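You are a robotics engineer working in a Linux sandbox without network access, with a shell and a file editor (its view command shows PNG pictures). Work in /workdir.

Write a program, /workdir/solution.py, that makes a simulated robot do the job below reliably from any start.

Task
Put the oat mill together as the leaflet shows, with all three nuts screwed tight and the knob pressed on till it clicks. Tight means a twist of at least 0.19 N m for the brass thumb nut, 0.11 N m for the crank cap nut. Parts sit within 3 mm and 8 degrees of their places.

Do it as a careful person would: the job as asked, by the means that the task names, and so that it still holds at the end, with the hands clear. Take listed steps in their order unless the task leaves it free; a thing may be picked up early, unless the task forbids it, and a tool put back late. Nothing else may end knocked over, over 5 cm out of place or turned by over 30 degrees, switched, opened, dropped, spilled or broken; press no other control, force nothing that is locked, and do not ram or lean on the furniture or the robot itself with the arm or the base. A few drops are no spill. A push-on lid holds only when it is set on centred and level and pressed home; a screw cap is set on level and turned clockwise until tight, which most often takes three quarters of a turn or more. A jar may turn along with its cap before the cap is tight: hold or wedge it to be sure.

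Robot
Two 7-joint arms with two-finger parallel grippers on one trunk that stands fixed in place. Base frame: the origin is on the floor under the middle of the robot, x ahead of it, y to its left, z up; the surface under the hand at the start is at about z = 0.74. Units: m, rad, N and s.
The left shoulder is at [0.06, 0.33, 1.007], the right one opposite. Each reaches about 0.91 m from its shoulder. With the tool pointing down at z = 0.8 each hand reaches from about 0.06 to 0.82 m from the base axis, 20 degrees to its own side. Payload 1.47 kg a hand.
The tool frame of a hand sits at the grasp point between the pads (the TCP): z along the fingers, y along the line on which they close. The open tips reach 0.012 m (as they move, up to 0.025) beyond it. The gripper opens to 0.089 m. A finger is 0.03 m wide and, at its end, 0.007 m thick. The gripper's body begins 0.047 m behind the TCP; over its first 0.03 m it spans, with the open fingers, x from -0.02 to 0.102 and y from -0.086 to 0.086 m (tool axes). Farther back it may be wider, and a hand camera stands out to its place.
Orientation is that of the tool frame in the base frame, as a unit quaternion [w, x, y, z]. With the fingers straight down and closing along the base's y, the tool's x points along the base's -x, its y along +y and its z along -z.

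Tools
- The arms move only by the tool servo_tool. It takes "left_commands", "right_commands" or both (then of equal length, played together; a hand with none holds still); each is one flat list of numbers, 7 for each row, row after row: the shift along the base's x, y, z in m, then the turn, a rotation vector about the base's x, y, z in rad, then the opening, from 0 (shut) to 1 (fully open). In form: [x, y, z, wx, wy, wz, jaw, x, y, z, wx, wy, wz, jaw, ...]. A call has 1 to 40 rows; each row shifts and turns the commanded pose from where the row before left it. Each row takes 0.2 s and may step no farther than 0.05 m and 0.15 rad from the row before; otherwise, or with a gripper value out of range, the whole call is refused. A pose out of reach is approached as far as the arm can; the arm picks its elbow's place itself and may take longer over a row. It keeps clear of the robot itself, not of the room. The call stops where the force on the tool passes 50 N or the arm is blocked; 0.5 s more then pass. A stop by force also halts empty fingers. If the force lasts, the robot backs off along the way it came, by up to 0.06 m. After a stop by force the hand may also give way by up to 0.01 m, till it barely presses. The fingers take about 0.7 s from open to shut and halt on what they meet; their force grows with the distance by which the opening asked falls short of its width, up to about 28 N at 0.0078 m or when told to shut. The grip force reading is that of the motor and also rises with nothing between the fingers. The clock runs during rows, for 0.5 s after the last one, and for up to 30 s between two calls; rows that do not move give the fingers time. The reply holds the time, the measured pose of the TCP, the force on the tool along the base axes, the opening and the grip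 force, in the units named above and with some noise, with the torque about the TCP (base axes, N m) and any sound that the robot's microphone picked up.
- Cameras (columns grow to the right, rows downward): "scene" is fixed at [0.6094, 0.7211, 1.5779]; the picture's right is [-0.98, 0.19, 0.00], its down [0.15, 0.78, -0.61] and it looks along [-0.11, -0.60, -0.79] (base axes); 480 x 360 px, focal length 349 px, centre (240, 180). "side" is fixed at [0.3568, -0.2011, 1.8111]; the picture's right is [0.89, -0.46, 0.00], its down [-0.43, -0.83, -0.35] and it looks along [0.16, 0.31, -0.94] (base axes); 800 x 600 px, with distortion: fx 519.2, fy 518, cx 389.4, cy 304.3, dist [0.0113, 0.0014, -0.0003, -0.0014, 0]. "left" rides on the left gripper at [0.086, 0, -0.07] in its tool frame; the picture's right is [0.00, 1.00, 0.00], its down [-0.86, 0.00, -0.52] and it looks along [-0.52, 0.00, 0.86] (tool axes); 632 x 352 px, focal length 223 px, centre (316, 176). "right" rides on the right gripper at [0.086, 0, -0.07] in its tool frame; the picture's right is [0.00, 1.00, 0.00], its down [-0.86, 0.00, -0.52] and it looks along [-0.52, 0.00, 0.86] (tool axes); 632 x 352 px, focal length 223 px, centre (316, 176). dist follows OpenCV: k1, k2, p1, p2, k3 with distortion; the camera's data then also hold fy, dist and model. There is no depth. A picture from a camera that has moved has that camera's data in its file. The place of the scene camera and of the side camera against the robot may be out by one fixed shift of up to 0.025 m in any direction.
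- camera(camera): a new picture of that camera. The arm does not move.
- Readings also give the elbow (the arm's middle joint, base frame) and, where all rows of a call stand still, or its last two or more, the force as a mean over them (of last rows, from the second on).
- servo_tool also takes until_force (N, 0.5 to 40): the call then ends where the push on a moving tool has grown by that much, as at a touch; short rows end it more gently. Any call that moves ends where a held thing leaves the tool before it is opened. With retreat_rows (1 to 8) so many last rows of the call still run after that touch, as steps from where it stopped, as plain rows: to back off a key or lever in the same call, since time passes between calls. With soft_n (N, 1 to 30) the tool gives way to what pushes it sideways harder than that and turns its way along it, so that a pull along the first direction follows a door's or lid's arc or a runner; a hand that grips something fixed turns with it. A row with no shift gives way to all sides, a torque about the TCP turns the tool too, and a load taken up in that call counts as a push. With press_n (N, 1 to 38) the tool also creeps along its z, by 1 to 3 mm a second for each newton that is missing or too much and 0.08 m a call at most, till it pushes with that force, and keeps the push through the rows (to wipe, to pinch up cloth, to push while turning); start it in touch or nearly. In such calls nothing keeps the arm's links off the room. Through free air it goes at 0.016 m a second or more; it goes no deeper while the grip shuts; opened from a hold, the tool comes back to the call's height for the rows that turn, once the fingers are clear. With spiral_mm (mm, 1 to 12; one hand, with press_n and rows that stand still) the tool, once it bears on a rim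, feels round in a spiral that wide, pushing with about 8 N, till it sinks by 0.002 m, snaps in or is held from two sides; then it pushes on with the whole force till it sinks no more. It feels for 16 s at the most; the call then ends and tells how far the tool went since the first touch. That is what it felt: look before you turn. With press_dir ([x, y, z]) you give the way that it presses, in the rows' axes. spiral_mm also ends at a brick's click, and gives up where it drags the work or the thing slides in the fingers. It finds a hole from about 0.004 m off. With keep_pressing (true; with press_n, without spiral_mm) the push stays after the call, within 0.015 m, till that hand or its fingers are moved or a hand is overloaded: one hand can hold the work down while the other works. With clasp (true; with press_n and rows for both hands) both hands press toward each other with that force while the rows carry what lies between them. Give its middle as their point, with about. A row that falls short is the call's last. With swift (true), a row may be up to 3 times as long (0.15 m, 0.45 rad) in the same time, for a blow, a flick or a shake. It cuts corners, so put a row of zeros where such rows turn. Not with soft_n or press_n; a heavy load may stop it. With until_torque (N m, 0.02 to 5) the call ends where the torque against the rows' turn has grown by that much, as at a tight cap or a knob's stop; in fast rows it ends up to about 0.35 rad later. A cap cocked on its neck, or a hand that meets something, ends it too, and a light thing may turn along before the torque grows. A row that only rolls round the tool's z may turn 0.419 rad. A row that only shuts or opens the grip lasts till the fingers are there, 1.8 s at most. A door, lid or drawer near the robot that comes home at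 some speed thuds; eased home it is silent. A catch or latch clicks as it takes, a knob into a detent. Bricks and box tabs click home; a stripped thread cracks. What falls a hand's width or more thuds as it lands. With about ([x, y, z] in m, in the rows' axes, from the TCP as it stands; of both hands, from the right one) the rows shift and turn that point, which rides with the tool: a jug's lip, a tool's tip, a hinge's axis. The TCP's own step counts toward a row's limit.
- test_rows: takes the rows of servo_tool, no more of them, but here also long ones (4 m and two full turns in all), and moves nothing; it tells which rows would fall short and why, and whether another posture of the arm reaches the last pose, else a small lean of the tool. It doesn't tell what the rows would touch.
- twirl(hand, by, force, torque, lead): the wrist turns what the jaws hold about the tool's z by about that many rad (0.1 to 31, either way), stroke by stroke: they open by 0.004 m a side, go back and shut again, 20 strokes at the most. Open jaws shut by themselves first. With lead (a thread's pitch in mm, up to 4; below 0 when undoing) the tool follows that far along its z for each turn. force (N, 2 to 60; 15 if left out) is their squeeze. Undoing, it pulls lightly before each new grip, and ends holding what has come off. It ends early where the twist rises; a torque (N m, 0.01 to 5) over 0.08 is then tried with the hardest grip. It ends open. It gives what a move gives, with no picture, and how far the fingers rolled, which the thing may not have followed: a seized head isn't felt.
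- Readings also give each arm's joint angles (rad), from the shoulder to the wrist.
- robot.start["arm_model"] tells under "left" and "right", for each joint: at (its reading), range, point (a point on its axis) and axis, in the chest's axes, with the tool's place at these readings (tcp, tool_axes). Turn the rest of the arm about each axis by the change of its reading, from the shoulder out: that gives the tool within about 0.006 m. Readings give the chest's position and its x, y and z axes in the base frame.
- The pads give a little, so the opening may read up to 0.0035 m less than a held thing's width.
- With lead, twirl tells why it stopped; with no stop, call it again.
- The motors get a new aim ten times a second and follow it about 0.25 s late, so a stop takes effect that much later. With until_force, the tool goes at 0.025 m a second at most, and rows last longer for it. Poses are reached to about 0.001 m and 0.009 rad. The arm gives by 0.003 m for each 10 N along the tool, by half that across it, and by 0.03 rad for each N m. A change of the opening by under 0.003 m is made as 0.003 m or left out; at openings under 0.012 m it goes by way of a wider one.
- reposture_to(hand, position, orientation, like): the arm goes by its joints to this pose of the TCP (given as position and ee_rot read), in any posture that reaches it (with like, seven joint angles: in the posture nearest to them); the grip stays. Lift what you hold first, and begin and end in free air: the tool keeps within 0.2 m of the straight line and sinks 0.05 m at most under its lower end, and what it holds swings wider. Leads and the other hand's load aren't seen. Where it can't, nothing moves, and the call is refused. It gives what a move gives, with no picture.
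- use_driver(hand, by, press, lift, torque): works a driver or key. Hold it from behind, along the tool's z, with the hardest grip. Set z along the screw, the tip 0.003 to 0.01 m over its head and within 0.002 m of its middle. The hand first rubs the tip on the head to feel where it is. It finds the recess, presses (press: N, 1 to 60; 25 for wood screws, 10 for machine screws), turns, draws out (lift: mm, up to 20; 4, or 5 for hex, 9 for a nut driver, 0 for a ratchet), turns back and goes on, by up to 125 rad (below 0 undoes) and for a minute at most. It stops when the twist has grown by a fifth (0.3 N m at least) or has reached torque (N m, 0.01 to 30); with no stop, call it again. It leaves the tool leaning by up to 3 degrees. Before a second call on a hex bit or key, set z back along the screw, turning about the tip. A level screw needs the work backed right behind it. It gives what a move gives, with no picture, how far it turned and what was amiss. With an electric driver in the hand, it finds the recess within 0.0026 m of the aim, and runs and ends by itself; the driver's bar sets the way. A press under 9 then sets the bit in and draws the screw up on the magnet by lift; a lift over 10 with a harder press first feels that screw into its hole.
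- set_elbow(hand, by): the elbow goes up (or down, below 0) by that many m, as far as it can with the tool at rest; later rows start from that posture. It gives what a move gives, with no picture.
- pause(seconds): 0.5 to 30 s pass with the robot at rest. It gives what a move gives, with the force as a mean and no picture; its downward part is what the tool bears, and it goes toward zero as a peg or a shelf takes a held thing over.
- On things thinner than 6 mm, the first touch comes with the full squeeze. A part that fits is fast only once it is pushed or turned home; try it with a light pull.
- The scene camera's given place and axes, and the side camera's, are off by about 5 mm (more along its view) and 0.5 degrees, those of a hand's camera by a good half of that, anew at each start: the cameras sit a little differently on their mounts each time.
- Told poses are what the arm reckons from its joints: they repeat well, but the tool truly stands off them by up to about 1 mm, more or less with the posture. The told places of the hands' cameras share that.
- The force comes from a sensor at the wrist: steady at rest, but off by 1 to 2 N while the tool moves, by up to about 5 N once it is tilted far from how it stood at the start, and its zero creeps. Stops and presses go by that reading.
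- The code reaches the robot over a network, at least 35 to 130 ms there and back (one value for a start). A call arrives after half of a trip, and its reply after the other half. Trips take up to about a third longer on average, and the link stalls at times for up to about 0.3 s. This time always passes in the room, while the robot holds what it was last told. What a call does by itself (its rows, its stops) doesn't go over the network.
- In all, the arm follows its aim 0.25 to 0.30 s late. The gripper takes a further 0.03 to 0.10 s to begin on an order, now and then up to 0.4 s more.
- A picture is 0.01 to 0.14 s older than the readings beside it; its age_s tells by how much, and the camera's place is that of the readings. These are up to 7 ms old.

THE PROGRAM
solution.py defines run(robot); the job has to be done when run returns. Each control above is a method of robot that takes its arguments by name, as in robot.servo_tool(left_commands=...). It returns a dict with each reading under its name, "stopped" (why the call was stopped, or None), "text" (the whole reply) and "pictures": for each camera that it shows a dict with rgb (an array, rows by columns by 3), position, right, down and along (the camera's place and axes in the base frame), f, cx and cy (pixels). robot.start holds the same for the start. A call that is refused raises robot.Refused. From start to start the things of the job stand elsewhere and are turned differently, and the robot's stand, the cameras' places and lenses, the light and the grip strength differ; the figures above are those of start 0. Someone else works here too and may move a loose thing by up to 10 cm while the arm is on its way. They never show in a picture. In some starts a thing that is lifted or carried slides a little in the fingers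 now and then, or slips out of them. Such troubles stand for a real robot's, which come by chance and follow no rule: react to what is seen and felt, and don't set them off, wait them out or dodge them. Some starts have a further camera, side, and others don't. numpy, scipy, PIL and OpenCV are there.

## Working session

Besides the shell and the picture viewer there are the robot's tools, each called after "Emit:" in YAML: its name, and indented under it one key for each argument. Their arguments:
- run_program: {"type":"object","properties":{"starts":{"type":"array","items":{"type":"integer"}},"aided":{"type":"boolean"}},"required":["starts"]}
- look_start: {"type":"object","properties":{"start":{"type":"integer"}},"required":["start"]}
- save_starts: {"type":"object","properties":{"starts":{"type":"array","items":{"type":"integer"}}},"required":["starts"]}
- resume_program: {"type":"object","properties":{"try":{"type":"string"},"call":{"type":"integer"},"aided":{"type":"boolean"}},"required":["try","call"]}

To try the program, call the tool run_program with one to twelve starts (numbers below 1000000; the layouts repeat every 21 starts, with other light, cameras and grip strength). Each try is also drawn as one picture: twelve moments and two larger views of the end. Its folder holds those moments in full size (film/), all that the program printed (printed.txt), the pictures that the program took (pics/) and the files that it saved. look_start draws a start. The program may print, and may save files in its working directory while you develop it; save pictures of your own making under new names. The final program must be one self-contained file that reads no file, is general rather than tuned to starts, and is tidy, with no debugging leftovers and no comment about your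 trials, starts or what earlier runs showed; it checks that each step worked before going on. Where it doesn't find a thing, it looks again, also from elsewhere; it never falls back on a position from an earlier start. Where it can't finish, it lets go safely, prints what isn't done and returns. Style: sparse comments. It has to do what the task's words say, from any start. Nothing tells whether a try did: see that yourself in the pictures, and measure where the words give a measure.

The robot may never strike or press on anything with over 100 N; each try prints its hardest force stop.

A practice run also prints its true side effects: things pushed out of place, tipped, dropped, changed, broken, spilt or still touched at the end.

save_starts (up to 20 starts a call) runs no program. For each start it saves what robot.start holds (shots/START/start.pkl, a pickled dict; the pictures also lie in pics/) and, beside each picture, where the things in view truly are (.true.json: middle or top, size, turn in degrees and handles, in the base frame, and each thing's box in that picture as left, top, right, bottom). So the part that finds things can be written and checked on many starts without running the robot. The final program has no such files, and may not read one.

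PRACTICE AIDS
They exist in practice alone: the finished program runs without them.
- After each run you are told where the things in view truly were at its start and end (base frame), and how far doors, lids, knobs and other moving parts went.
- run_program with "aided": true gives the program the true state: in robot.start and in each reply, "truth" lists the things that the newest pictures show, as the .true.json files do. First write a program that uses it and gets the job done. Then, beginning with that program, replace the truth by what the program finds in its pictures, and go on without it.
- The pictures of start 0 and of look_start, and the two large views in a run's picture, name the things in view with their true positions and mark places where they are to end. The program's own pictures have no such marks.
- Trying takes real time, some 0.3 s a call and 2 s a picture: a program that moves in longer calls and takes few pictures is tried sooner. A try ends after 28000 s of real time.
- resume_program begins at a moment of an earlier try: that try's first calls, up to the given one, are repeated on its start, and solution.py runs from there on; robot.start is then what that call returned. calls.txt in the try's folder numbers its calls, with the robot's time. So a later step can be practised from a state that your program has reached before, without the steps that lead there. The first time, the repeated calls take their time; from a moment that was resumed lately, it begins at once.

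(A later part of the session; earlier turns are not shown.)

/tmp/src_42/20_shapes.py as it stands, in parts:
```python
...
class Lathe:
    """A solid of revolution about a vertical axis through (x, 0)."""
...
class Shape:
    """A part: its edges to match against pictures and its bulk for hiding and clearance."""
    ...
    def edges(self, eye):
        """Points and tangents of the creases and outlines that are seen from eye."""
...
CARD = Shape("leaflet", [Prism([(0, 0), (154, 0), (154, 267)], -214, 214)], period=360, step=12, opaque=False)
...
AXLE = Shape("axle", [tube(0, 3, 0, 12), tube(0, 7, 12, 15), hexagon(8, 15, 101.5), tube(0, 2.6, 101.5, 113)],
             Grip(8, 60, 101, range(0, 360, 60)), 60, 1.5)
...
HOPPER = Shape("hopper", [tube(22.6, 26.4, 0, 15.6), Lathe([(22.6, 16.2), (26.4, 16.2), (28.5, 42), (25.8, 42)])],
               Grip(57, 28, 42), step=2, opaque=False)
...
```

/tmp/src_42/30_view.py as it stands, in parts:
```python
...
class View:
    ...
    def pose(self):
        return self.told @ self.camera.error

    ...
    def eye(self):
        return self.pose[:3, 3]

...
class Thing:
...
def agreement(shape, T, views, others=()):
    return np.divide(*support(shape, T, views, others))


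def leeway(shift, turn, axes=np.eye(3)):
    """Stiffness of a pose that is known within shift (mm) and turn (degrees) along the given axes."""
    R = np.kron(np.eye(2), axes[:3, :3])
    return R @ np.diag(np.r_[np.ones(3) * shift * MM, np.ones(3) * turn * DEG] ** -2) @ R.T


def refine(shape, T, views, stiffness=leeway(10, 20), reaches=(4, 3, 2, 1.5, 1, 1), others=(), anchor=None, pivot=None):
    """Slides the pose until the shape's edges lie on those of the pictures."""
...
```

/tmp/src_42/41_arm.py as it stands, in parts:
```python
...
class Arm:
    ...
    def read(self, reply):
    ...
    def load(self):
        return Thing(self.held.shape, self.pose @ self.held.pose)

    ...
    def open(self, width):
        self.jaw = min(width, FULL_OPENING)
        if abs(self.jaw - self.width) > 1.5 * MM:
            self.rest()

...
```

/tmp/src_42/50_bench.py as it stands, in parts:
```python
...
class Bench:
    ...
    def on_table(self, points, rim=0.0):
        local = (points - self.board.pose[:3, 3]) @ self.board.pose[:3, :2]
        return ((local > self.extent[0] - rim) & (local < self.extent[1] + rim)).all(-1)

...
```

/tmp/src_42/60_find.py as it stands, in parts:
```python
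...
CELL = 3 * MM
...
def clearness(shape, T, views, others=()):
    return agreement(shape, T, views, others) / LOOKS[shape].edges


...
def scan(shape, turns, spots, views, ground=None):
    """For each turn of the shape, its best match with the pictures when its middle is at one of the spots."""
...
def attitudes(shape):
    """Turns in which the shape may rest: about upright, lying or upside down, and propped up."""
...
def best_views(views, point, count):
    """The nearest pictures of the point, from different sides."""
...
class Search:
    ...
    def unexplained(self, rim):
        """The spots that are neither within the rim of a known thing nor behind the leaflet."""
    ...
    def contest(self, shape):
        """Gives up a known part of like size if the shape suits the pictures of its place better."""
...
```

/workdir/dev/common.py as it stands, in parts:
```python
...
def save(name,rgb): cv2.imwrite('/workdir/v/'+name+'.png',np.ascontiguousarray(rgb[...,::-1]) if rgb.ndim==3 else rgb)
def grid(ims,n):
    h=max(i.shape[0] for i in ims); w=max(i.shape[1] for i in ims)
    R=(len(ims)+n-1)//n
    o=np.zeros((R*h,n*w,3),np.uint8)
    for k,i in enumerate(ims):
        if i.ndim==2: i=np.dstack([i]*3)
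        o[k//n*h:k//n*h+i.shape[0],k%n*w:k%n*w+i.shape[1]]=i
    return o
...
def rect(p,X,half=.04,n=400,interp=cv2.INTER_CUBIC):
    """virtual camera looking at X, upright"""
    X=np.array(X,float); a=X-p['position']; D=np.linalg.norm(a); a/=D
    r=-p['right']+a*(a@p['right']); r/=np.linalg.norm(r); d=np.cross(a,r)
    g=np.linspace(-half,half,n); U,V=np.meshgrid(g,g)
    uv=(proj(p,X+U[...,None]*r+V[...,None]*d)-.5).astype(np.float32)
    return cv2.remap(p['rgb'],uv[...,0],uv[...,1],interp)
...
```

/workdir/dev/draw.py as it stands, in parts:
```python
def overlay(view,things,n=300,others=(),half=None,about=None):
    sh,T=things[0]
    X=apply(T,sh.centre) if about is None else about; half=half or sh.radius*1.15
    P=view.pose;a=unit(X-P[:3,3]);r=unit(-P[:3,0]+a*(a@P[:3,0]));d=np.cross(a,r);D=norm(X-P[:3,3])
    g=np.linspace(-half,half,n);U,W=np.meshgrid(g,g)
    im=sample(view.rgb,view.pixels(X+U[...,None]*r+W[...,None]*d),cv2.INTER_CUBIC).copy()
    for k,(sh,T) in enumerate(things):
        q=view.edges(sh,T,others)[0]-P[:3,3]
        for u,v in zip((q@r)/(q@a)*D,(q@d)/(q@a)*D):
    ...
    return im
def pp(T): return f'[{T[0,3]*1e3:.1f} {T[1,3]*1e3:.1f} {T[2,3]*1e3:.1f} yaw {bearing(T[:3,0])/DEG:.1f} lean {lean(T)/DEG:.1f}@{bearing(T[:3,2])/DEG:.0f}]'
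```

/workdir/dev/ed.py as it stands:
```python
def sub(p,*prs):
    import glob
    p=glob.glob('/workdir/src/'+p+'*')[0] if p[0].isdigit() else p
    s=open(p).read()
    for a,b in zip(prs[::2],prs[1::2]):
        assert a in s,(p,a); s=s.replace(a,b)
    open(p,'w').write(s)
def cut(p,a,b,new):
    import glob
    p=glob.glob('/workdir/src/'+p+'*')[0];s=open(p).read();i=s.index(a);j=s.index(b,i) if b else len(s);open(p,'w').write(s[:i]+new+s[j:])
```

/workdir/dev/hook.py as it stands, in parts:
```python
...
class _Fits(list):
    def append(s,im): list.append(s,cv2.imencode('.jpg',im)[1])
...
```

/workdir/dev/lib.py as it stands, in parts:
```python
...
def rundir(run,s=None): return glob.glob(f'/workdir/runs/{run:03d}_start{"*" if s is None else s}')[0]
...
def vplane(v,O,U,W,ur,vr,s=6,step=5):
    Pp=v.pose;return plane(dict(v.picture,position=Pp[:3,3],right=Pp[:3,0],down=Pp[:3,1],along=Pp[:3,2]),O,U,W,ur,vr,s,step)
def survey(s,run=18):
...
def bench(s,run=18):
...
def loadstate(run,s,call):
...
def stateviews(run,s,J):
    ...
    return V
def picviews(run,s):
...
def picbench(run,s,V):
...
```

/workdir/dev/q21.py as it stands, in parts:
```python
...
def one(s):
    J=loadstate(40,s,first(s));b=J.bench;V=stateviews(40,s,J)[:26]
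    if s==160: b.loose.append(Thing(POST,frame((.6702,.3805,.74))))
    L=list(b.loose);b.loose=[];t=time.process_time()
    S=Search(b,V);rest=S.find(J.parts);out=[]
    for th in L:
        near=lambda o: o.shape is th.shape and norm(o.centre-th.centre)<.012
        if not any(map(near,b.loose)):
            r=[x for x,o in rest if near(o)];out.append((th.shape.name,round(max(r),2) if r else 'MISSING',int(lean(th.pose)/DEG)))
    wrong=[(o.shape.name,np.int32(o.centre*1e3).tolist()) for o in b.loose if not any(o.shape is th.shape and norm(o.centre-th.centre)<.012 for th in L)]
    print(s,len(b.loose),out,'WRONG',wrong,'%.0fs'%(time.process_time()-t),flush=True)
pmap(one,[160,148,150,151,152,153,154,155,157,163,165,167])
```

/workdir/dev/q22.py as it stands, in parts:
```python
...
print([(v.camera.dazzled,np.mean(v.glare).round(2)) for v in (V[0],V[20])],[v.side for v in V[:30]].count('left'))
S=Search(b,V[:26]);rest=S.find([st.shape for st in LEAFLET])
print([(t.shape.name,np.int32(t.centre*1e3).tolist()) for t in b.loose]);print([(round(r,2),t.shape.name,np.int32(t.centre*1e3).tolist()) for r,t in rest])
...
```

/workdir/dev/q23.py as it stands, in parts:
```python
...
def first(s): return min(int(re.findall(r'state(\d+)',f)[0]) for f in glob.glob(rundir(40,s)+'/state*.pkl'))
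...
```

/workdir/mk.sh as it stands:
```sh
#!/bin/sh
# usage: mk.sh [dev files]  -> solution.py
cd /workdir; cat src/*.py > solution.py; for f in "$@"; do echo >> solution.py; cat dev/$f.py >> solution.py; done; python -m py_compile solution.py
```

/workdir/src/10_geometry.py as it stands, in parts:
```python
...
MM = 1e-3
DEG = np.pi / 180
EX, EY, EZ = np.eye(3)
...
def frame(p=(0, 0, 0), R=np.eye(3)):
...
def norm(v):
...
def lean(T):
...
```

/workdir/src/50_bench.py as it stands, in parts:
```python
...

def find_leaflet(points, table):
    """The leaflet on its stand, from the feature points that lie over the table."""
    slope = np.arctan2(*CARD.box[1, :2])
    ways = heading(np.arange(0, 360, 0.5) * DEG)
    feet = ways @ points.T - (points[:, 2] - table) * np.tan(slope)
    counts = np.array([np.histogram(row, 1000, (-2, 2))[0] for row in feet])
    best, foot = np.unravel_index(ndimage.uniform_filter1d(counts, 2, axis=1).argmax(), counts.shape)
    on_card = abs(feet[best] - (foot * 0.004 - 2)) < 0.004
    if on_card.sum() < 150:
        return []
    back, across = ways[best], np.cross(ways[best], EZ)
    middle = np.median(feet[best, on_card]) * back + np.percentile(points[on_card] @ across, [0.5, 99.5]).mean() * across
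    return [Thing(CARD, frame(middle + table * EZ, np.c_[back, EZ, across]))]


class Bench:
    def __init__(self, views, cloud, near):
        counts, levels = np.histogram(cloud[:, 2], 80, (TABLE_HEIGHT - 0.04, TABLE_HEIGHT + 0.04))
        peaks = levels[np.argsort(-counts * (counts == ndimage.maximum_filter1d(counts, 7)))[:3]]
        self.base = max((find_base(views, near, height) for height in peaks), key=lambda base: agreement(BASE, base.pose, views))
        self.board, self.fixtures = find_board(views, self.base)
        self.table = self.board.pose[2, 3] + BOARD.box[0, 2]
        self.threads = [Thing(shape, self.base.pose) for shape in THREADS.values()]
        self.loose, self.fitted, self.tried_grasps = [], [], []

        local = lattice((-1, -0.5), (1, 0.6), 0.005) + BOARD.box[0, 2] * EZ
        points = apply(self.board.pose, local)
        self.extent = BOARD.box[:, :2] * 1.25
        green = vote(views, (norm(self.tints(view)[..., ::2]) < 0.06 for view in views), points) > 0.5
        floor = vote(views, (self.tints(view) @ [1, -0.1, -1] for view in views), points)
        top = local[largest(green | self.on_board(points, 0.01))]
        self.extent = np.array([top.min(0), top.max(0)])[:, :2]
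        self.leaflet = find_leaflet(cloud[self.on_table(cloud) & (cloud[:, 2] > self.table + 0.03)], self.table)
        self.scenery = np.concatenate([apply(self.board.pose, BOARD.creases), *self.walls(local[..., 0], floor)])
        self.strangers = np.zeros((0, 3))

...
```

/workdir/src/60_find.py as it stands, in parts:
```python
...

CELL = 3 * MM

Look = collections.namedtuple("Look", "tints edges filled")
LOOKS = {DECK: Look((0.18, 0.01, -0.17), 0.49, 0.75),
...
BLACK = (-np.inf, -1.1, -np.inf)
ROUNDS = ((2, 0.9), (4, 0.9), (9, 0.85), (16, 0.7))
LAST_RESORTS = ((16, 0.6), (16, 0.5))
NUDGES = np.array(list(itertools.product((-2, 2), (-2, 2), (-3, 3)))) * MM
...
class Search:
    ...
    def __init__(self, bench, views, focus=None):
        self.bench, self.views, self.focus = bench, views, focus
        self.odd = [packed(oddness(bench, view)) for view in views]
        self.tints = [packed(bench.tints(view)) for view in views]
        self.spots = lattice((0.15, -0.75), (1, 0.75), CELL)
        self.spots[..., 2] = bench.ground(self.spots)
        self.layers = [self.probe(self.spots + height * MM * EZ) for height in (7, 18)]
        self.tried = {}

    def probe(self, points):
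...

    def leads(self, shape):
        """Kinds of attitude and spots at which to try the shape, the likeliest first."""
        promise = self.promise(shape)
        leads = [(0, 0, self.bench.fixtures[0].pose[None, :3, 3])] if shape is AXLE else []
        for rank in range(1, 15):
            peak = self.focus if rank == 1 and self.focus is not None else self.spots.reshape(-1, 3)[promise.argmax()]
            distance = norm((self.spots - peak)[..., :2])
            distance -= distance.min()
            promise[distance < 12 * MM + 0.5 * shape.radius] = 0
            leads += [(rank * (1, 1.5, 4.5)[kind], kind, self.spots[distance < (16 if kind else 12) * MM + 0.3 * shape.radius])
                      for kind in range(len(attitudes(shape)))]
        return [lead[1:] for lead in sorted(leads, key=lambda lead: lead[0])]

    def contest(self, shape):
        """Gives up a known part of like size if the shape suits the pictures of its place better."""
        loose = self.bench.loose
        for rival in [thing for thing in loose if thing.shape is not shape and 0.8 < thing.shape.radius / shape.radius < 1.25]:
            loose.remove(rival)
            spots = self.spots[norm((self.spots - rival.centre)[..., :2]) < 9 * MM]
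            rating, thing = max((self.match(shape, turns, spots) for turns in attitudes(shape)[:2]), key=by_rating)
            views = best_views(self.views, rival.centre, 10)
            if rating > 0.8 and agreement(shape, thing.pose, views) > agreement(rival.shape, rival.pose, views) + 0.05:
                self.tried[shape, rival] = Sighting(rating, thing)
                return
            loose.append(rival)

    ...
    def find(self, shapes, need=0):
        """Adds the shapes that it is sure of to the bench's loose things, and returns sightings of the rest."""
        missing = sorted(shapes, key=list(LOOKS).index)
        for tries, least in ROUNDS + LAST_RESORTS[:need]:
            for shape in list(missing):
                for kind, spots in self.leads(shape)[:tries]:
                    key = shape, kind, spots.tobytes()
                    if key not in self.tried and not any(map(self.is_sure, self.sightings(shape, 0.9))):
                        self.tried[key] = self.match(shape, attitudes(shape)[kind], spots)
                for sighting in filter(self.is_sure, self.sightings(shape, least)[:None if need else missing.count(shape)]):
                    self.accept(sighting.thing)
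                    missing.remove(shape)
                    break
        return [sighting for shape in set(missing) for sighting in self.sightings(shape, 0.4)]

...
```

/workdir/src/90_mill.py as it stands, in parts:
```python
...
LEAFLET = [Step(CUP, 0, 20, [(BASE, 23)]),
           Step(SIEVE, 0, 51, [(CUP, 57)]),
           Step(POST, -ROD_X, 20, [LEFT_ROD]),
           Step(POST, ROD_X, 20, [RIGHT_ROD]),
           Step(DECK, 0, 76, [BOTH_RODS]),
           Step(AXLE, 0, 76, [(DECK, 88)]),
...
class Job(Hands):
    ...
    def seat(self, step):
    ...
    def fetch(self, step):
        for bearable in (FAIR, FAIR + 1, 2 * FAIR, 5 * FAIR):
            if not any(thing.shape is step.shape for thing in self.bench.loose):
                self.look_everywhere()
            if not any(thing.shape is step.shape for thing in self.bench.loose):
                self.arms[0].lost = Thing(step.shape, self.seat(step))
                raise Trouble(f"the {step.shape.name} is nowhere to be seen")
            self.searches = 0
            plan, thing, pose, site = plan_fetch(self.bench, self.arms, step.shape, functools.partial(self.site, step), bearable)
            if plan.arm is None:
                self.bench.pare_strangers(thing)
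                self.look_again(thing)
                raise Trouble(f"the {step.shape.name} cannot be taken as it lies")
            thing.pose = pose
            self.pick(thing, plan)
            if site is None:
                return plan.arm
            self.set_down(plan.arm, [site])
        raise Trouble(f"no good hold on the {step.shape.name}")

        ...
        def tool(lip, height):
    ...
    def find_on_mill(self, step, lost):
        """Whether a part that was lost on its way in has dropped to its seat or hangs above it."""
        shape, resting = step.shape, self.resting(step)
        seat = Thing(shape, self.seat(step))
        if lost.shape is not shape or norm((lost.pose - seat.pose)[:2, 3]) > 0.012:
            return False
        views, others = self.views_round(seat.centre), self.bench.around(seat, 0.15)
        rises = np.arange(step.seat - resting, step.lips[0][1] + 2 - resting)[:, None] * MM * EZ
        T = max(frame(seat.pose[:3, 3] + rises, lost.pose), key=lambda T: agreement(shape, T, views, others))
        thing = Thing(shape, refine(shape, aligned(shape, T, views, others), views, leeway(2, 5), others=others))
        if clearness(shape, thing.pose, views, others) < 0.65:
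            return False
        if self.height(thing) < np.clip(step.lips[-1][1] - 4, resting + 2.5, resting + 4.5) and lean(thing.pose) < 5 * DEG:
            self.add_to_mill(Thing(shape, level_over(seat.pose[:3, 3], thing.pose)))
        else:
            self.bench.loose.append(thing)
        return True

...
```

```bash
cd /workdir/dev; cat > e49.py <<'E'
from ed import *
sub('50','def find_leaflet(points, table):\n    """The leaflet on its stand, from the feature points that lie over the table."""',
'def find_leaflet(views, points, table):\n    """The leaflet on its stand, from the feature points that lie over the table and from its edges."""',
'''    return [Thing(CARD, frame(middle + table * EZ, np.c_[back, EZ, across]))]''',
'''    poses = frame(middle + table * EZ + np.outer(np.arange(-0.12, 0.12, 2 * MM), across), np.c_[back, EZ, across])
    return [Thing(CARD, max(poses, key=lambda T: agreement(CARD, T, views)))]''',
'find_leaflet(cloud[','find_leaflet(views, cloud[')
cut('60','    def leads(self, shape):','    def contest(','''    def outlines(self, shape):
        """Spots, one to a tile of the bench and the clearest first, at which the edges suit the upright shape."""
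        free = self.unexplained(3 * MM) & self.bench.on_table(self.spots) & (self.layers[0][2] > 0.5)
        if shape not in self.scans:
            corners = itertools.product(*(range(0, size, TILE) for size in free.shape))
            tiles = (self.spots[i:i + TILE, j:j + TILE][free[i:i + TILE, j:j + TILE]] for i, j in corners)
            self.scans[shape] = [next(scan(shape, [np.eye(3)], spots, best_views(self.views, spots.mean(0), 5), self.bench.ground))
                                 for spots in tiles if len(spots)]
        peaks = (T[:3, 3] for _, T in sorted(self.scans[shape], key=by_rating, reverse=True))
        return [peak for peak in peaks if free[tuple(np.int32((peak - self.spots[0, 0])[:2] / CELL + 0.5))]]

    def leads(self, shape, count):
        """So many kinds of attitude and spots at which to try the shape, the likeliest first."""
        promise = self.promise(shape)
        leads = [(0, 0, self.bench.fixtures[0].pose[None, :3, 3])] if shape is AXLE else []
        for rank in range(1, 15):
            peak = self.focus if rank == 1 and self.focus is not None else self.spots.reshape(-1, 3)[promise.argmax()]
            distance = norm((self.spots - peak)[..., :2])
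            distance -= distance.min()
            promise[distance < 12 * MM + 0.5 * shape.radius] = 0
            leads += [(rank * (1, 1.5, 4.5)[kind], kind, self.spots[distance < (16 if kind else 12) * MM + 0.3 * shape.radius])
                      for kind in range(len(attitudes(shape)))]
        if count > 2 and not shape.long:
            leads += [(0.5 + 2 * rank, 0, self.spots[norm((self.spots - peak)[..., :2]) < 9 * MM])
                      for rank, peak in enumerate(self.outlines(shape)[:4], 1)]
        return [lead[1:] for lead in sorted(leads, key=by_rating)[:count]]

''')
sub('60','self.leads(shape)[:tries]','self.leads(shape, tries)','        self.tried = {}\n','        self.tried, self.scans = {}, {}\n',
'CELL = 3 * MM\n','CELL = 3 * MM\nTILE = 16\n',
'ROUNDS = ((2, 0.9), (4, 0.9), (9, 0.85), (16, 0.7))\nLAST_RESORTS = ((16, 0.6), (16, 0.5))','ROUNDS = ((2, 0.9), (5, 0.9), (11, 0.85), (19, 0.7))\nLAST_RESORTS = ((19, 0.6), (25, 0.5))')
E
PYTHONPATH=. python e49.py
cat > q24.py <<'E'
from lib import *
import re
RIM=Shape("rim",[Lathe([(25.7, 41), (28.4, 41), (28.5, 42), (25.8, 42)])],step=2,opaque=False)
def test(b,fitted,views,tag):
    T0=b.base.pose@frame(96*MM*EZ);others=[b.base]+fitted
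    rises=np.arange(0,95)[:,None]*MM*EZ
    T=max(frame(T0[:3,3]+rises,T0),key=lambda T:agreement(HOPPER,T,views,others))
    T=refine(HOPPER,T,views,leeway(2,5),others=others)
    print(tag,[v.n for v in views],'rise %.1f lean %.1f'%((T-T0)[2,3]*1e3,lean(T)/DEG),'clear %.2f'%clearness(HOPPER,T,views,others),'rim %.2f'%(agreement(RIM,T,views,others)/.29),flush=True)
V=picviews(47,170);b=picbench(47,170,V);print(pp(b.leaflet[0].pose))
fitted=[Thing(st.shape,b.base.pose@frame(np.array([st.x,0,st.seat])*MM)) for st in LEAFLET[:8]]
c=b.base.pose[:3,3]+.117*EZ
near=[v.n for v in V if abs(norm((v.tool[:3,3]-c)[:2])-.04)<.012 and abs(v.tool[2,3]-c[2]-.12)<.03];print(near)
k=[n for n in near if n+3 in near and n+2 in near and n+1 in near][0]
test(b,fitted,V[k:k+6],'false');test(b,fitted,V[k:k+3],'false')
for s in (148,150,151,152,154,155,157,163):
    txt=open(rundir(40,s)+'/log.txt').read();call=int(re.findall(r'STEP 9 .* call (\d+)',txt)[0]);c2=int(re.findall(r'STEP 11 .* call (\d+)',txt)[0])
    J=loadstate(40,s,call);V=stateviews(40,s,J);c=J.bench.fitted[8].centre
    vs=best_views([v for v in V if call-1<=v.picture['call']<c2],c,4)
    test(J.bench,J.bench.fitted[:8],vs,s)
E
timeout 570 python q24.py </dev/null
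```

```text
[774.7 -69.9 739.9 yaw 1.5 lean 90.0@-88]
[58, 128, 129, 137, 161, 168, 169, 170, 171, 172, 173, 186, 204, 205, 226, 237, 238, 245, 246]
false [168, 169, 170, 171, 172, 173] rise -2.8 lean 2.2 clear 0.66 rim -0.01
false [168, 169, 170] rise -2.7 lean 5.4 clear 0.65 rim -0.09
148 [136, 142, 131, 132] rise 0.0 lean 0.3 clear 1.91 rim 1.80
150 [149, 156, 147, 146] rise 0.2 lean 0.2 clear 2.04 rim 1.99
151 [135, 127, 141, 133] rise -0.4 lean 0.6 clear 1.74 rim 1.53
152 [117, 125, 133, 130] rise 0.3 lean 0.4 clear 1.63 rim 1.45
154 [152, 143, 149, 148] rise 0.4 lean 0.3 clear 2.09 rim 2.01
155 [132, 123, 139, 129] rise 2.7 lean 1.9 clear 1.24 rim 1.14
157 [107, 115, 122, 114] rise 0.2 lean 0.4 clear 1.64 rim 1.75
163 [128, 119, 124, 135] rise 1.5 lean 0.3 clear 1.56 rim 1.38
```

```bash
cd /workdir/dev; cat > e50.py <<'E'
from ed import *
sub('90','''                self.arms[0].lost = Thing(step.shape, self.seat(step))
''','''                if self.bench.tried_grasps:
                    self.arms[0].lost = Thing(step.shape, self.seat(step))
''','if clearness(shape, thing.pose, views, others) < 0.65:','if clearness(shape, thing.pose, views, others) < (0.65 if shape.opaque else 0.95):')
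E
PYTHONPATH=. python e50.py
python - <<'E'
s=open('q21.py').read()
s=s.replace("    J=loadstate(40,s,first(s));b=J.bench;V=stateviews(40,s,J)[:26]\n","""    if s>167: V=picviews(47,s)[:26];b=picbench(47,s,V);b.loose=[Thing(HOPPER,frame((.6165,.2946,.749)))]
    else: J=loadstate(40,s,first(s));b=J.bench;V=stateviews(40,s,J)[:26]
""").replace("J.parts","[st.shape for st in LEAFLET]").replace("[160,148,150,151,152,153,154,155,157,163,165,167]","[170,160,153,150,154,163,155,151]")
open('q21.py','w').write(s)
E
timeout 570 python q21.py </dev/null
```

```text
160 15 [('flour sieve', np.float64(1.0), 21), ('knob', np.float64(0.99), 65)] WRONG [] 80s
153 13 [('flour sieve', np.float64(0.98), 21), ('thumb nut', np.float64(0.85), 89), ('spacer post', np.float64(0.74), 80)] WRONG [] 118s
170 15 [] WRONG [('bridge', [453, -59, 756]), ('thumb nut', [456, -221, 756]), ('ring burr', [451, 145, 759]), ('cap nut', [591, -365, 757]), ('spacer post', [409, 63, 767]), ('spacer post', [681, 200, 776]), ('spacer post', [633, 115, 776]), ('spacer post', [794, 333, 767]), ('flour cup', [572, 127, 767]), ('flour sieve', [766, 225, 754]), ('axle', [682, -225, 805]), ('cone burr', [796, -360, 753]), ('burr deck', [524, -59, 758]), ('thumb nut', [742, -74, 756])] 188s
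150 15 [('bridge', np.float64(0.95), 31), ('knob', np.float64(0.94), 85)] WRONG [] 94s
154 15 [('crank', np.float64(1.02), 90), ('knob', np.float64(1.03), 84)] WRONG [] 187s
163 14 [('ring burr', np.float64(1.05), 19), ('knob', np.float64(1.08), 85), ('spacer post', np.float64(0.89), 61)] WRONG [] 105s
155 15 [('knob', np.float64(1.17), 84), ('flour sieve', np.float64(1.03), 20)] WRONG [] 86s
151 15 [('cone burr', np.float64(1.3), 31), ('knob', np.float64(1.06), 84)] WRONG [] 98s
```

```bash
cd /workdir; ./mk.sh </dev/null; python dev/q6.py </dev/null; rm -rf /tmp/src_43; cp -r src /tmp/src_43; cp solution.py /tmp/clean_43.py; md5sum solution.py; free -m | head -2; ps aux --sort=-rss | head -4 | cut -c1-150
```

```text
unused ['run']
self attrs unknown set()
longest 143
365426a26a12fa017b9911ebac46eb6f  solution.py
               total        used        free      shared  buff/cache   available
Mem:            3984         372        3340          13         516        3612
USER       PID %CPU %MEM    VSZ   RSS TTY      STAT START   TIME COMMAND
root         1  0.4  0.3  65256 13528 ?        S<Ll 14:20   1:37 /process_api --firecracker-init --addr 0.0.0.0:2024 --max-ws-buffer-size 32768 --bloc
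agent     2662  0.0  0.1   5848  4844 ?        Ss   14:23   0:00 bash /dev/fd/3
```

Emit:
run_program:
  starts: [174,175,176,177,178,179,180,181]

```text
start 174: the program ran to its end; ended at 2014 s after 944 calls; force stops 0; side effects: none; picture: runs/048_start174/film.png
truly, at the start (base frame, m): flour cup middle [0.306, 0.205, 0.767], turned 119.0 degrees; flour sieve middle [0.362, 0.405, 0.757], turned -31.0 degrees; spacer post middle [0.513, 0.228, 0.777], turned -57.0 degrees; spacer post middle [0.397, 0.31, 0.777], turned 180.0 degrees; spacer post middle [0.532, 0.3, 0.777], turned -90.0 degrees; spacer post middle [0.625, 0.133, 0.752], turned 69.0 degrees; burr deck middle [0.375, 0.04, 0.759], turned -90.0 degrees; mill axle middle [0.532, -0.125, 0.806], turned -90.0 degrees; cone burr middle [0.347, -0.27, 0.763], turned -61.0 degrees; ring burr middle [0.74, 0.354, 0.751], turned -178.0 degrees; mill hopper middle [0.449, 0.178, 0.77], turned -5.0 degrees; mill bridge middle [0.269, 0.018, 0.753], turned -80.0 degrees; mill crank middle [0.294, -0.17, 0.761], turned -65.0 degrees; brass thumb nut middle [0.557, -0.334, 0.753], turned 1.0 degrees; brass thumb nut middle [0.359, -0.123, 0.757], turned 63.0 degrees; crank cap nut middle [0.442, -0.265, 0.758], turned -90.0 degrees
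truly, at the end (base frame, m): flour cup middle [0.483, 0.04, 0.787], turned 84.0 degrees; flour sieve middle [0.484, 0.041, 0.809], turned -157.0 degrees; spacer post middle [0.483, 0.106, 0.797], turned -94.0 degrees; spacer post middle [0.482, 0.106, 0.865], turned -117.0 degrees; spacer post middle [0.482, -0.026, 0.797], turned 39.0 degrees; spacer post middle [0.483, -0.026, 0.865], turned -8.0 degrees; burr deck middle [0.482, 0.04, 0.835], turned 90.0 degrees; cone burr middle [0.483, 0.041, 0.854], turned 89.0 degrees; ring burr middle [0.482, 0.041, 0.848], turned -90.0 degrees; mill hopper middle [0.483, 0.04, 0.866], turned 40.0 degrees; mill bridge middle [0.482, 0.04, 0.899], turned 90.0 degrees; mill crank middle [0.482, 0.003, 0.924], turned -91.0 degrees; brass thumb nut middle [0.482, -0.026, 0.913], turned -164.0 degrees; brass thumb nut middle [0.482, 0.106, 0.913], turned 138.0 degrees; crank cap nut middle [0.482, 0.04, 0.938], turned 56.0 degrees; crank knob middle [0.481, -0.035, 0.943], turned 111.0 degrees
Trying again: the cone burr has been moved.
Trying again: the crank has been moved.
The mill is assembled.

start 175: the program ran to its end; ended at 1748 s after 830 calls; force stops 0; side effects: none; picture: runs/048_start175/film.png
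truly, at the start (base frame, m): flour cup middle [0.497, 0.344, 0.767], turned 57.0 degrees; flour sieve middle [0.598, 0.469, 0.754], turned -154.0 degrees; spacer post middle [0.773, 0.498, 0.768], turned -155.0 degrees; spacer post middle [0.494, 0.491, 0.768], turned 83.0 degrees; spacer post middle [0.682, 0.35, 0.777], turned -90.0 degrees; spacer post middle [0.526, 0.251, 0.777], turned 150.0 degrees; burr deck middle [0.521, -0.052, 0.759], turned -96.0 degrees; mill axle middle [0.682, -0.075, 0.806], turned -90.0 degrees; cone burr middle [0.545, -0.228, 0.763], turned -33.0 degrees; ring burr middle [0.606, 0.301, 0.76], turned 154.0 degrees; mill hopper middle [0.825, 0.38, 0.761], turned 64.0 degrees; mill bridge middle [0.432, -0.123, 0.755], turned -103.0 degrees; mill crank middle [0.423, 0.076, 0.755], turned 130.0 degrees; brass thumb nut middle [0.728, -0.257, 0.757], turned 26.0 degrees; brass thumb nut middle [0.57, -0.319, 0.748], turned 48.0 degrees; crank cap nut middle [0.592, -0.215, 0.758], turned -90.0 degrees
truly, at the end (base frame, m): flour cup middle [0.634, 0.091, 0.787], turned -149.0 degrees; flour sieve middle [0.635, 0.092, 0.809], turned 24.0 degrees; spacer post middle [0.632, 0.024, 0.865], turned 144.0 degrees; spacer post middle [0.632, 0.024, 0.797], turned 13.0 degrees; spacer post middle [0.632, 0.156, 0.865], turned -63.0 degrees; spacer post middle [0.632, 0.156, 0.797], turned 68.0 degrees; burr deck middle [0.633, 0.09, 0.835], turned 90.0 degrees; mill axle middle [0.633, 0.09, 0.882], turned -150.0 degrees; cone burr middle [0.632, 0.09, 0.854], turned 89.0 degrees; ring burr middle [0.633, 0.091, 0.848], turned -90.0 degrees; mill hopper middle [0.634, 0.091, 0.866], turned 29.0 degrees; mill bridge middle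 [0.632, 0.09, 0.899], turned 90.0 degrees; mill crank middle [0.632, 0.052, 0.924], turned -90.0 degrees; brass thumb nut middle [0.632, 0.156, 0.913], turned 12.0 degrees; brass thumb nut middle [0.632, 0.024, 0.913], turned 90.0 degrees; crank cap nut middle [0.632, 0.089, 0.938], turned 32.0 degrees
The mill is assembled.

start 176: the program ran to its end; ended at 2223 s after 1062 calls; force stops 0; side effects: none; picture: runs/048_start176/film.png
truly, at the start (base frame, m): flour cup middle [0.411, 0.132, 0.764], turned -176.0 degrees; flour sieve middle [0.544, 0.407, 0.756], turned 45.0 degrees; spacer post middle [0.552, -0.083, 0.777], turned 173.0 degrees; spacer post middle [0.433, 0.38, 0.777], turned 6.0 degrees; spacer post middle [0.682, 0.3, 0.777], turned -90.0 degrees; spacer post middle [0.404, 0.293, 0.768], turned -55.0 degrees; burr deck middle [0.525, 0.04, 0.759], turned -90.0 degrees; mill axle middle [0.682, -0.125, 0.806], turned -90.0 degrees; cone burr middle [0.724, -0.067, 0.763], turned 135.0 degrees; ring burr middle [0.732, 0.108, 0.76], turned 45.0 degrees; mill hopper middle [0.489, 0.287, 0.77], turned -32.0 degrees; mill bridge middle [0.434, -0.035, 0.755], turned -90.0 degrees; mill crank middle [0.447, -0.247, 0.767], turned 58.0 degrees; brass thumb nut middle [0.588, -0.389, 0.748], turned 31.0 degrees; brass thumb nut middle [0.409, -0.164, 0.748], turned -79.0 degrees; crank cap nut middle [0.592, -0.265, 0.758], turned -90.0 degrees
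truly, at the end (base frame, m): flour cup middle [0.633, 0.041, 0.787], turned 123.0 degrees; flour sieve middle [0.633, 0.04, 0.809], turned 83.0 degrees; spacer post middle [0.632, 0.106, 0.797], turned 83.0 degrees; spacer post middle [0.632, -0.026, 0.865], turned -170.0 degrees; spacer post middle [0.632, 0.106, 0.865], turned 154.0 degrees; spacer post middle [0.632, -0.026, 0.797], turned 72.0 degrees; burr deck middle [0.633, 0.041, 0.835], turned -90.0 degrees; mill axle middle [0.633, 0.04, 0.882], turned 90.0 degrees; cone burr middle [0.632, 0.04, 0.854], turned 149.0 degrees; ring burr middle [0.633, 0.041, 0.848], turned 91.0 degrees; mill hopper middle [0.634, 0.04, 0.866], turned -32.0 degrees; mill bridge middle [0.632, 0.04, 0.899], turned 90.0 degrees; mill crank middle [0.632, 0.002, 0.924], turned -90.0 degrees; brass thumb nut middle [0.632, 0.106, 0.913], turned -29.0 degrees; brass thumb nut middle [0.632, -0.026, 0.913], turned 150.0 degrees; crank cap nut middle [0.632, 0.039, 0.938], turned 8.0 degrees
Trying again: the flour sieve slipped out of the fingers.
Trying again: the cone burr slipped out of the fingers.
The mill is assembled.

start 177: the program ran to its end; ended at 1578 s after 757 calls; force stops 0; side effects: none; picture: runs/048_start177/film.png
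truly, at the start (base frame, m): flour cup middle [0.397, 0.178, 0.767], turned -6.0 degrees; flour sieve middle [0.703, 0.361, 0.755], turned -134.0 degrees; spacer post middle [0.71, 0.236, 0.768], turned -13.0 degrees; spacer post middle [0.677, 0.071, 0.777], turned -77.0 degrees; spacer post middle [0.632, 0.25, 0.777], turned -90.0 degrees; spacer post middle [0.431, 0.302, 0.777], turned 47.0 degrees; burr deck middle [0.475, -0.01, 0.759], turned -90.0 degrees; mill axle middle [0.632, -0.175, 0.806], turned -90.0 degrees; cone burr middle [0.631, -0.367, 0.763], turned 145.0 degrees; ring burr middle [0.548, 0.36, 0.757], turned -120.0 degrees; mill hopper middle [0.511, 0.178, 0.77], turned -2.0 degrees; mill bridge middle [0.378, -0.032, 0.755], turned 115.0 degrees; mill crank middle [0.405, -0.178, 0.761], turned 89.0 degrees; brass thumb nut middle [0.35, -0.217, 0.748], turned -83.0 degrees; brass thumb nut middle [0.68, -0.183, 0.757], turned -116.0 degrees; crank cap nut middle [0.542, -0.315, 0.758], turned -90.0 degrees
truly, at the end (base frame, m): flour cup middle [0.582, -0.009, 0.787], turned 124.0 degrees; flour sieve middle [0.582, -0.009, 0.809], turned 123.0 degrees; spacer post middle [0.582, -0.076, 0.865], turned 1.0 degrees; spacer post middle [0.582, -0.076, 0.797], turned 14.0 degrees; spacer post middle [0.582, 0.055, 0.865], turned -21.0 degrees; spacer post middle [0.582, 0.056, 0.797], turned 147.0 degrees; burr deck middle [0.582, -0.011, 0.835], turned 90.0 degrees; mill axle middle [0.582, -0.01, 0.882], turned 90.0 degrees; cone burr middle [0.582, -0.011, 0.854], turned -30.0 degrees; ring burr middle [0.582, -0.011, 0.848], turned 88.0 degrees; mill hopper middle [0.582, -0.011, 0.866], turned -132.0 degrees; mill bridge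 middle [0.582, -0.01, 0.899], turned -90.0 degrees; mill crank middle [0.582, -0.048, 0.924], turned -89.0 degrees; brass thumb nut middle [0.582, -0.076, 0.913], turned -54.0 degrees; brass thumb nut middle [0.582, 0.056, 0.913], turned -38.0 degrees; crank cap nut middle [0.582, -0.01, 0.938], turned 106.0 degrees
The mill is assembled.

start 178: the program ran to its end; ended at 1728 s after 844 calls; force stops 0; side effects: none; picture: runs/048_start178/film.png
truly, at the start (base frame, m): flour cup middle [0.464, 0.083, 0.767], turned -134.0 degrees; flour sieve middle [0.558, 0.222, 0.758], turned 115.0 degrees; spacer post middle [0.742, -0.169, 0.777], turned -151.0 degrees; spacer post middle [0.73, 0.149, 0.777], turned -27.0 degrees; spacer post middle [0.682, 0.2, 0.777], turned -90.0 degrees; spacer post middle [0.637, 0.116, 0.777], turned -44.0 degrees; burr deck middle [0.428, -0.311, 0.759], turned 81.0 degrees; mill axle middle [0.682, -0.225, 0.806], turned -90.0 degrees; cone burr middle [0.53, -0.35, 0.763], turned -76.0 degrees; ring burr middle [0.48, 0.274, 0.76], turned 173.0 degrees; mill hopper middle [0.704, 0.274, 0.77], turned -114.0 degrees; mill bridge middle [0.43, -0.048, 0.755], turned 114.0 degrees; mill crank middle [0.727, -0.443, 0.756], turned 75.0 degrees; brass thumb nut middle [0.546, -0.49, 0.748], turned 26.0 degrees; brass thumb nut middle [0.547, -0.199, 0.757], turned 102.0 degrees; crank cap nut middle [0.592, -0.365, 0.758], turned -90.0 degrees
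truly, at the end (base frame, m): flour cup middle [0.633, -0.061, 0.787], turned -97.0 degrees; flour sieve middle [0.632, -0.061, 0.809], turned -78.0 degrees; spacer post middle [0.632, -0.126, 0.865], turned 21.0 degrees; spacer post middle [0.632, 0.005, 0.797], turned 48.0 degrees; spacer post middle [0.632, -0.127, 0.797], turned 11.0 degrees; spacer post middle [0.632, 0.005, 0.865], turned -161.0 degrees; burr deck middle [0.632, -0.06, 0.835], turned -90.0 degrees; mill axle middle [0.632, -0.06, 0.882], turned 90.0 degrees; cone burr middle [0.632, -0.06, 0.854], turned -30.0 degrees; ring burr middle [0.632, -0.06, 0.848], turned -90.0 degrees; mill hopper middle [0.633, -0.061, 0.866], turned -121.0 degrees; mill bridge middle [0.632, -0.06, 0.899], turned -90.0 degrees; mill crank middle [0.632, -0.098, 0.924], turned -90.0 degrees; brass thumb nut middle [0.632, 0.006, 0.913], turned 104.0 degrees; brass thumb nut middle [0.632, -0.126, 0.913], turned -53.0 degrees; crank cap nut middle [0.632, -0.061, 0.938], turned 102.0 degrees
Trying again: the flour cup has been moved.
Trying again: the flour sieve slipped out of the fingers.
Trying again: the thumb nut slipped out of the fingers.
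The mill is assembled.

start 179: the program ran to its end; ended at 1628 s after 751 calls; force stops 0; side effects: none; picture: runs/048_start179/film.png
truly, at the start (base frame, m): flour cup middle [0.688, 0.256, 0.767], turned 79.0 degrees; flour sieve middle [0.444, 0.346, 0.758], turned 110.0 degrees; spacer post middle [0.574, 0.434, 0.748], turned 168.0 degrees; spacer post middle [0.615, 0.433, 0.768], turned 140.0 degrees; spacer post middle [0.632, 0.3, 0.777], turned -90.0 degrees; spacer post middle [0.586, 0.372, 0.777], turned 94.0 degrees; burr deck middle [0.475, 0.04, 0.759], turned -90.0 degrees; mill axle middle [0.632, -0.125, 0.806], turned -90.0 degrees; cone burr middle [0.415, -0.265, 0.763], turned -4.0 degrees; ring burr middle [0.61, 0.213, 0.76], turned -76.0 degrees; mill hopper middle [0.711, 0.358, 0.767], turned 14.0 degrees; mill bridge middle [0.403, 0.04, 0.755], turned -90.0 degrees; mill crank middle [0.527, -0.371, 0.752], turned 88.0 degrees; brass thumb nut middle [0.645, -0.265, 0.757], turned -13.0 degrees; brass thumb nut middle [0.382, -0.203, 0.757], turned -179.0 degrees; crank cap nut middle [0.542, -0.265, 0.758], turned -90.0 degrees
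truly, at the end (base frame, m): flour cup middle [0.581, 0.041, 0.787], turned -142.0 degrees; flour sieve middle [0.581, 0.041, 0.809], turned 60.0 degrees; spacer post middle [0.582, -0.025, 0.865], turned -101.0 degrees; spacer post middle [0.582, 0.106, 0.865], turned -28.0 degrees; spacer post middle [0.582, 0.106, 0.797], turned -125.0 degrees; spacer post middle [0.582, -0.026, 0.797], turned 48.0 degrees; burr deck middle [0.582, 0.04, 0.835], turned 90.0 degrees; mill axle middle [0.582, 0.04, 0.882], turned 89.0 degrees; cone burr middle [0.582, 0.04, 0.854], turned -150.0 degrees; ring burr middle [0.582, 0.039, 0.848], turned -90.0 degrees; mill hopper middle [0.581, 0.039, 0.866], turned -102.0 degrees; mill bridge middle [0.582, 0.04, 0.899], turned 90.0 degrees; mill crank middle [0.581, 0.002, 0.924], turned -90.0 degrees; brass thumb nut middle [0.582, 0.106, 0.913], turned -69.0 degrees; brass thumb nut middle [0.582, -0.026, 0.913], turned -101.0 degrees; crank cap nut middle [0.581, 0.04, 0.938], turned 109.0 degrees
The mill is assembled.

start 180: the program ran to its end; ended at 1645 s after 776 calls; force stops 0; side effects: none; picture: runs/048_start180/film.png
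truly, at the start (base frame, m): flour cup middle [0.348, 0.155, 0.767], turned 113.0 degrees; flour sieve middle [0.365, 0.282, 0.758], turned -124.0 degrees; spacer post middle [0.512, 0.325, 0.777], turned 78.0 degrees; spacer post middle [0.684, 0.354, 0.768], turned 83.0 degrees; spacer post middle [0.582, 0.25, 0.777], turned -90.0 degrees; spacer post middle [0.425, 0.105, 0.777], turned 75.0 degrees; burr deck middle [0.425, -0.01, 0.759], turned -90.0 degrees; mill axle middle [0.582, -0.175, 0.806], turned -90.0 degrees; cone burr middle [0.381, -0.168, 0.763], turned -114.0 degrees; ring burr middle [0.421, 0.363, 0.757], turned -177.0 degrees; mill hopper middle [0.617, 0.155, 0.77], turned 8.0 degrees; mill bridge middle [0.313, -0.046, 0.752], turned -79.0 degrees; mill crank middle [0.361, -0.261, 0.769], turned 50.0 degrees; brass thumb nut middle [0.531, -0.165, 0.757], turned 37.0 degrees; brass thumb nut middle [0.637, 0.017, 0.757], turned 50.0 degrees; crank cap nut middle [0.492, -0.315, 0.758], turned -90.0 degrees
truly, at the end (base frame, m): flour cup middle [0.532, -0.01, 0.787], turned -45.0 degrees; flour sieve middle [0.533, -0.01, 0.809], turned 92.0 degrees; spacer post middle [0.533, 0.055, 0.865], turned 139.0 degrees; spacer post middle [0.532, -0.077, 0.797], turned -166.0 degrees; spacer post middle [0.533, 0.056, 0.797], turned 23.0 degrees; spacer post middle [0.532, -0.077, 0.865], turned -43.0 degrees; burr deck middle [0.533, -0.011, 0.835], turned 90.0 degrees; mill axle middle [0.533, -0.011, 0.882], turned 90.0 degrees; cone burr middle [0.532, -0.011, 0.854], turned 31.0 degrees; ring burr middle [0.533, -0.011, 0.848], turned 89.0 degrees; mill hopper middle [0.533, -0.011, 0.866], turned -137.0 degrees; mill bridge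 middle [0.533, -0.011, 0.899], turned 90.0 degrees; mill crank middle [0.533, -0.048, 0.924], turned -90.0 degrees; brass thumb nut middle [0.532, -0.076, 0.913], turned -148.0 degrees; brass thumb nut middle [0.532, 0.056, 0.913], turned 149.0 degrees; crank cap nut middle [0.533, -0.011, 0.938], turned 6.0 degrees
The mill is assembled.

start 181: the program ran to its end; ended at 1881 s after 909 calls; force stops 0; side effects: none; picture: runs/048_start181/film.png
truly, at the start (base frame, m): flour cup middle [0.329, -0.095, 0.767], turned -21.0 degrees; flour sieve middle [0.316, 0.406, 0.756], turned -25.0 degrees; spacer post middle [0.357, 0.269, 0.777], turned 148.0 degrees; spacer post middle [0.672, 0.381, 0.768], turned -1.0 degrees; spacer post middle [0.532, 0.3, 0.777], turned -90.0 degrees; spacer post middle [0.527, 0.396, 0.777], turned -114.0 degrees; burr deck middle [0.374, 0.074, 0.759], turned 92.0 degrees; mill axle middle [0.532, -0.125, 0.806], turned -90.0 degrees; cone burr middle [0.648, -0.217, 0.754], turned 10.0 degrees; ring burr middle [0.585, 0.25, 0.76], turned 5.0 degrees; mill hopper middle [0.445, 0.476, 0.761], turned -106.0 degrees; mill bridge middle [0.303, 0.04, 0.755], turned -90.0 degrees; mill crank middle [0.532, -0.349, 0.752], turned -16.0 degrees; brass thumb nut middle [0.306, -0.246, 0.757], turned 73.0 degrees; brass thumb nut middle [0.494, -0.192, 0.757], turned 79.0 degrees; crank cap nut middle [0.442, -0.265, 0.758], turned -90.0 degrees
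truly, at the end (base frame, m): flour cup middle [0.483, 0.041, 0.787], turned -66.0 degrees; flour sieve middle [0.484, 0.041, 0.809], turned 162.0 degrees; spacer post middle [0.482, 0.106, 0.797], turned -67.0 degrees; spacer post middle [0.482, -0.026, 0.865], turned -160.0 degrees; spacer post middle [0.482, 0.106, 0.865], turned -64.0 degrees; spacer post middle [0.483, -0.025, 0.797], turned -22.0 degrees; burr deck middle [0.482, 0.041, 0.835], turned -90.0 degrees; mill axle middle [0.482, 0.04, 0.882], turned 30.0 degrees; cone burr middle [0.482, 0.041, 0.854], turned 34.0 degrees; ring burr middle [0.482, 0.041, 0.848], turned -88.0 degrees; mill hopper middle [0.483, 0.041, 0.866], turned -125.0 degrees; mill bridge middle [0.482, 0.041, 0.899], turned 90.0 degrees; mill crank middle [0.482, 0.003, 0.924], turned -89.0 degrees; brass thumb nut middle [0.482, -0.026, 0.913], turned 148.0 degrees; brass thumb nut middle [0.482, 0.106, 0.913], turned -45.0 degrees; crank cap nut middle [0.482, 0.04, 0.938], turned 113.0 degrees
Trying again: the burr deck slipped out of the fingers.
Trying again: the knob has been moved.
Trying again: the cone burr has been moved.
Trying again: the ring burr slipped out of the fingers.
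Trying again: the arm was stopped on its way.
The mill is assembled.
```

```bash
cd /workdir; grep -v "^[0-9]* [0-9.]* s [a-z_]*$" runs/048_start181/calls.txt </dev/null | head; awk '{c[$4]++} END{for(k in c) print k,c[k]}' runs/048_start181/calls.txt; cd dev; cat > q25.py <<'E'
from lib import *
ims=[]
for s in range(174,182):
    f=sorted(glob.glob(rundir(48,s)+'/pics/*_left.json')+glob.glob(rundir(48,s)+'/pics/*_right.json'))[-7:]
    c={174:(.482,.04),175:(.632,.09),176:(.632,.04),177:(.582,-.01),178:(.632,-.06),179:(.582,.04),180:(.533,-.011),181:(.482,.04)}[s]
    ps=[]
    for x in f:
        p={k:np.array(v) if isinstance(v,list) else v for k,v in json.load(open(x)).items()};p['rgb']=cv2.imread(x[:-4]+'png')[...,::-1];ps.append(p)
    P=np.r_[c,.9]+[0,-.02,0];p=min(ps,key=lambda p:p['position'][0]+abs(p['position'][1]-P[1])*.5)
    im=rect(p,P,.11,320).copy();cv2.putText(im,str(s),(4,16),0,.6,(255,0,0),2);ims.append(im)
save('a',grid(ims,4))
E
python q25.py </dev/null
```

```text
camera 258
twirl 9
reposture_to 156
set_elbow 2
servo_tool 480
```

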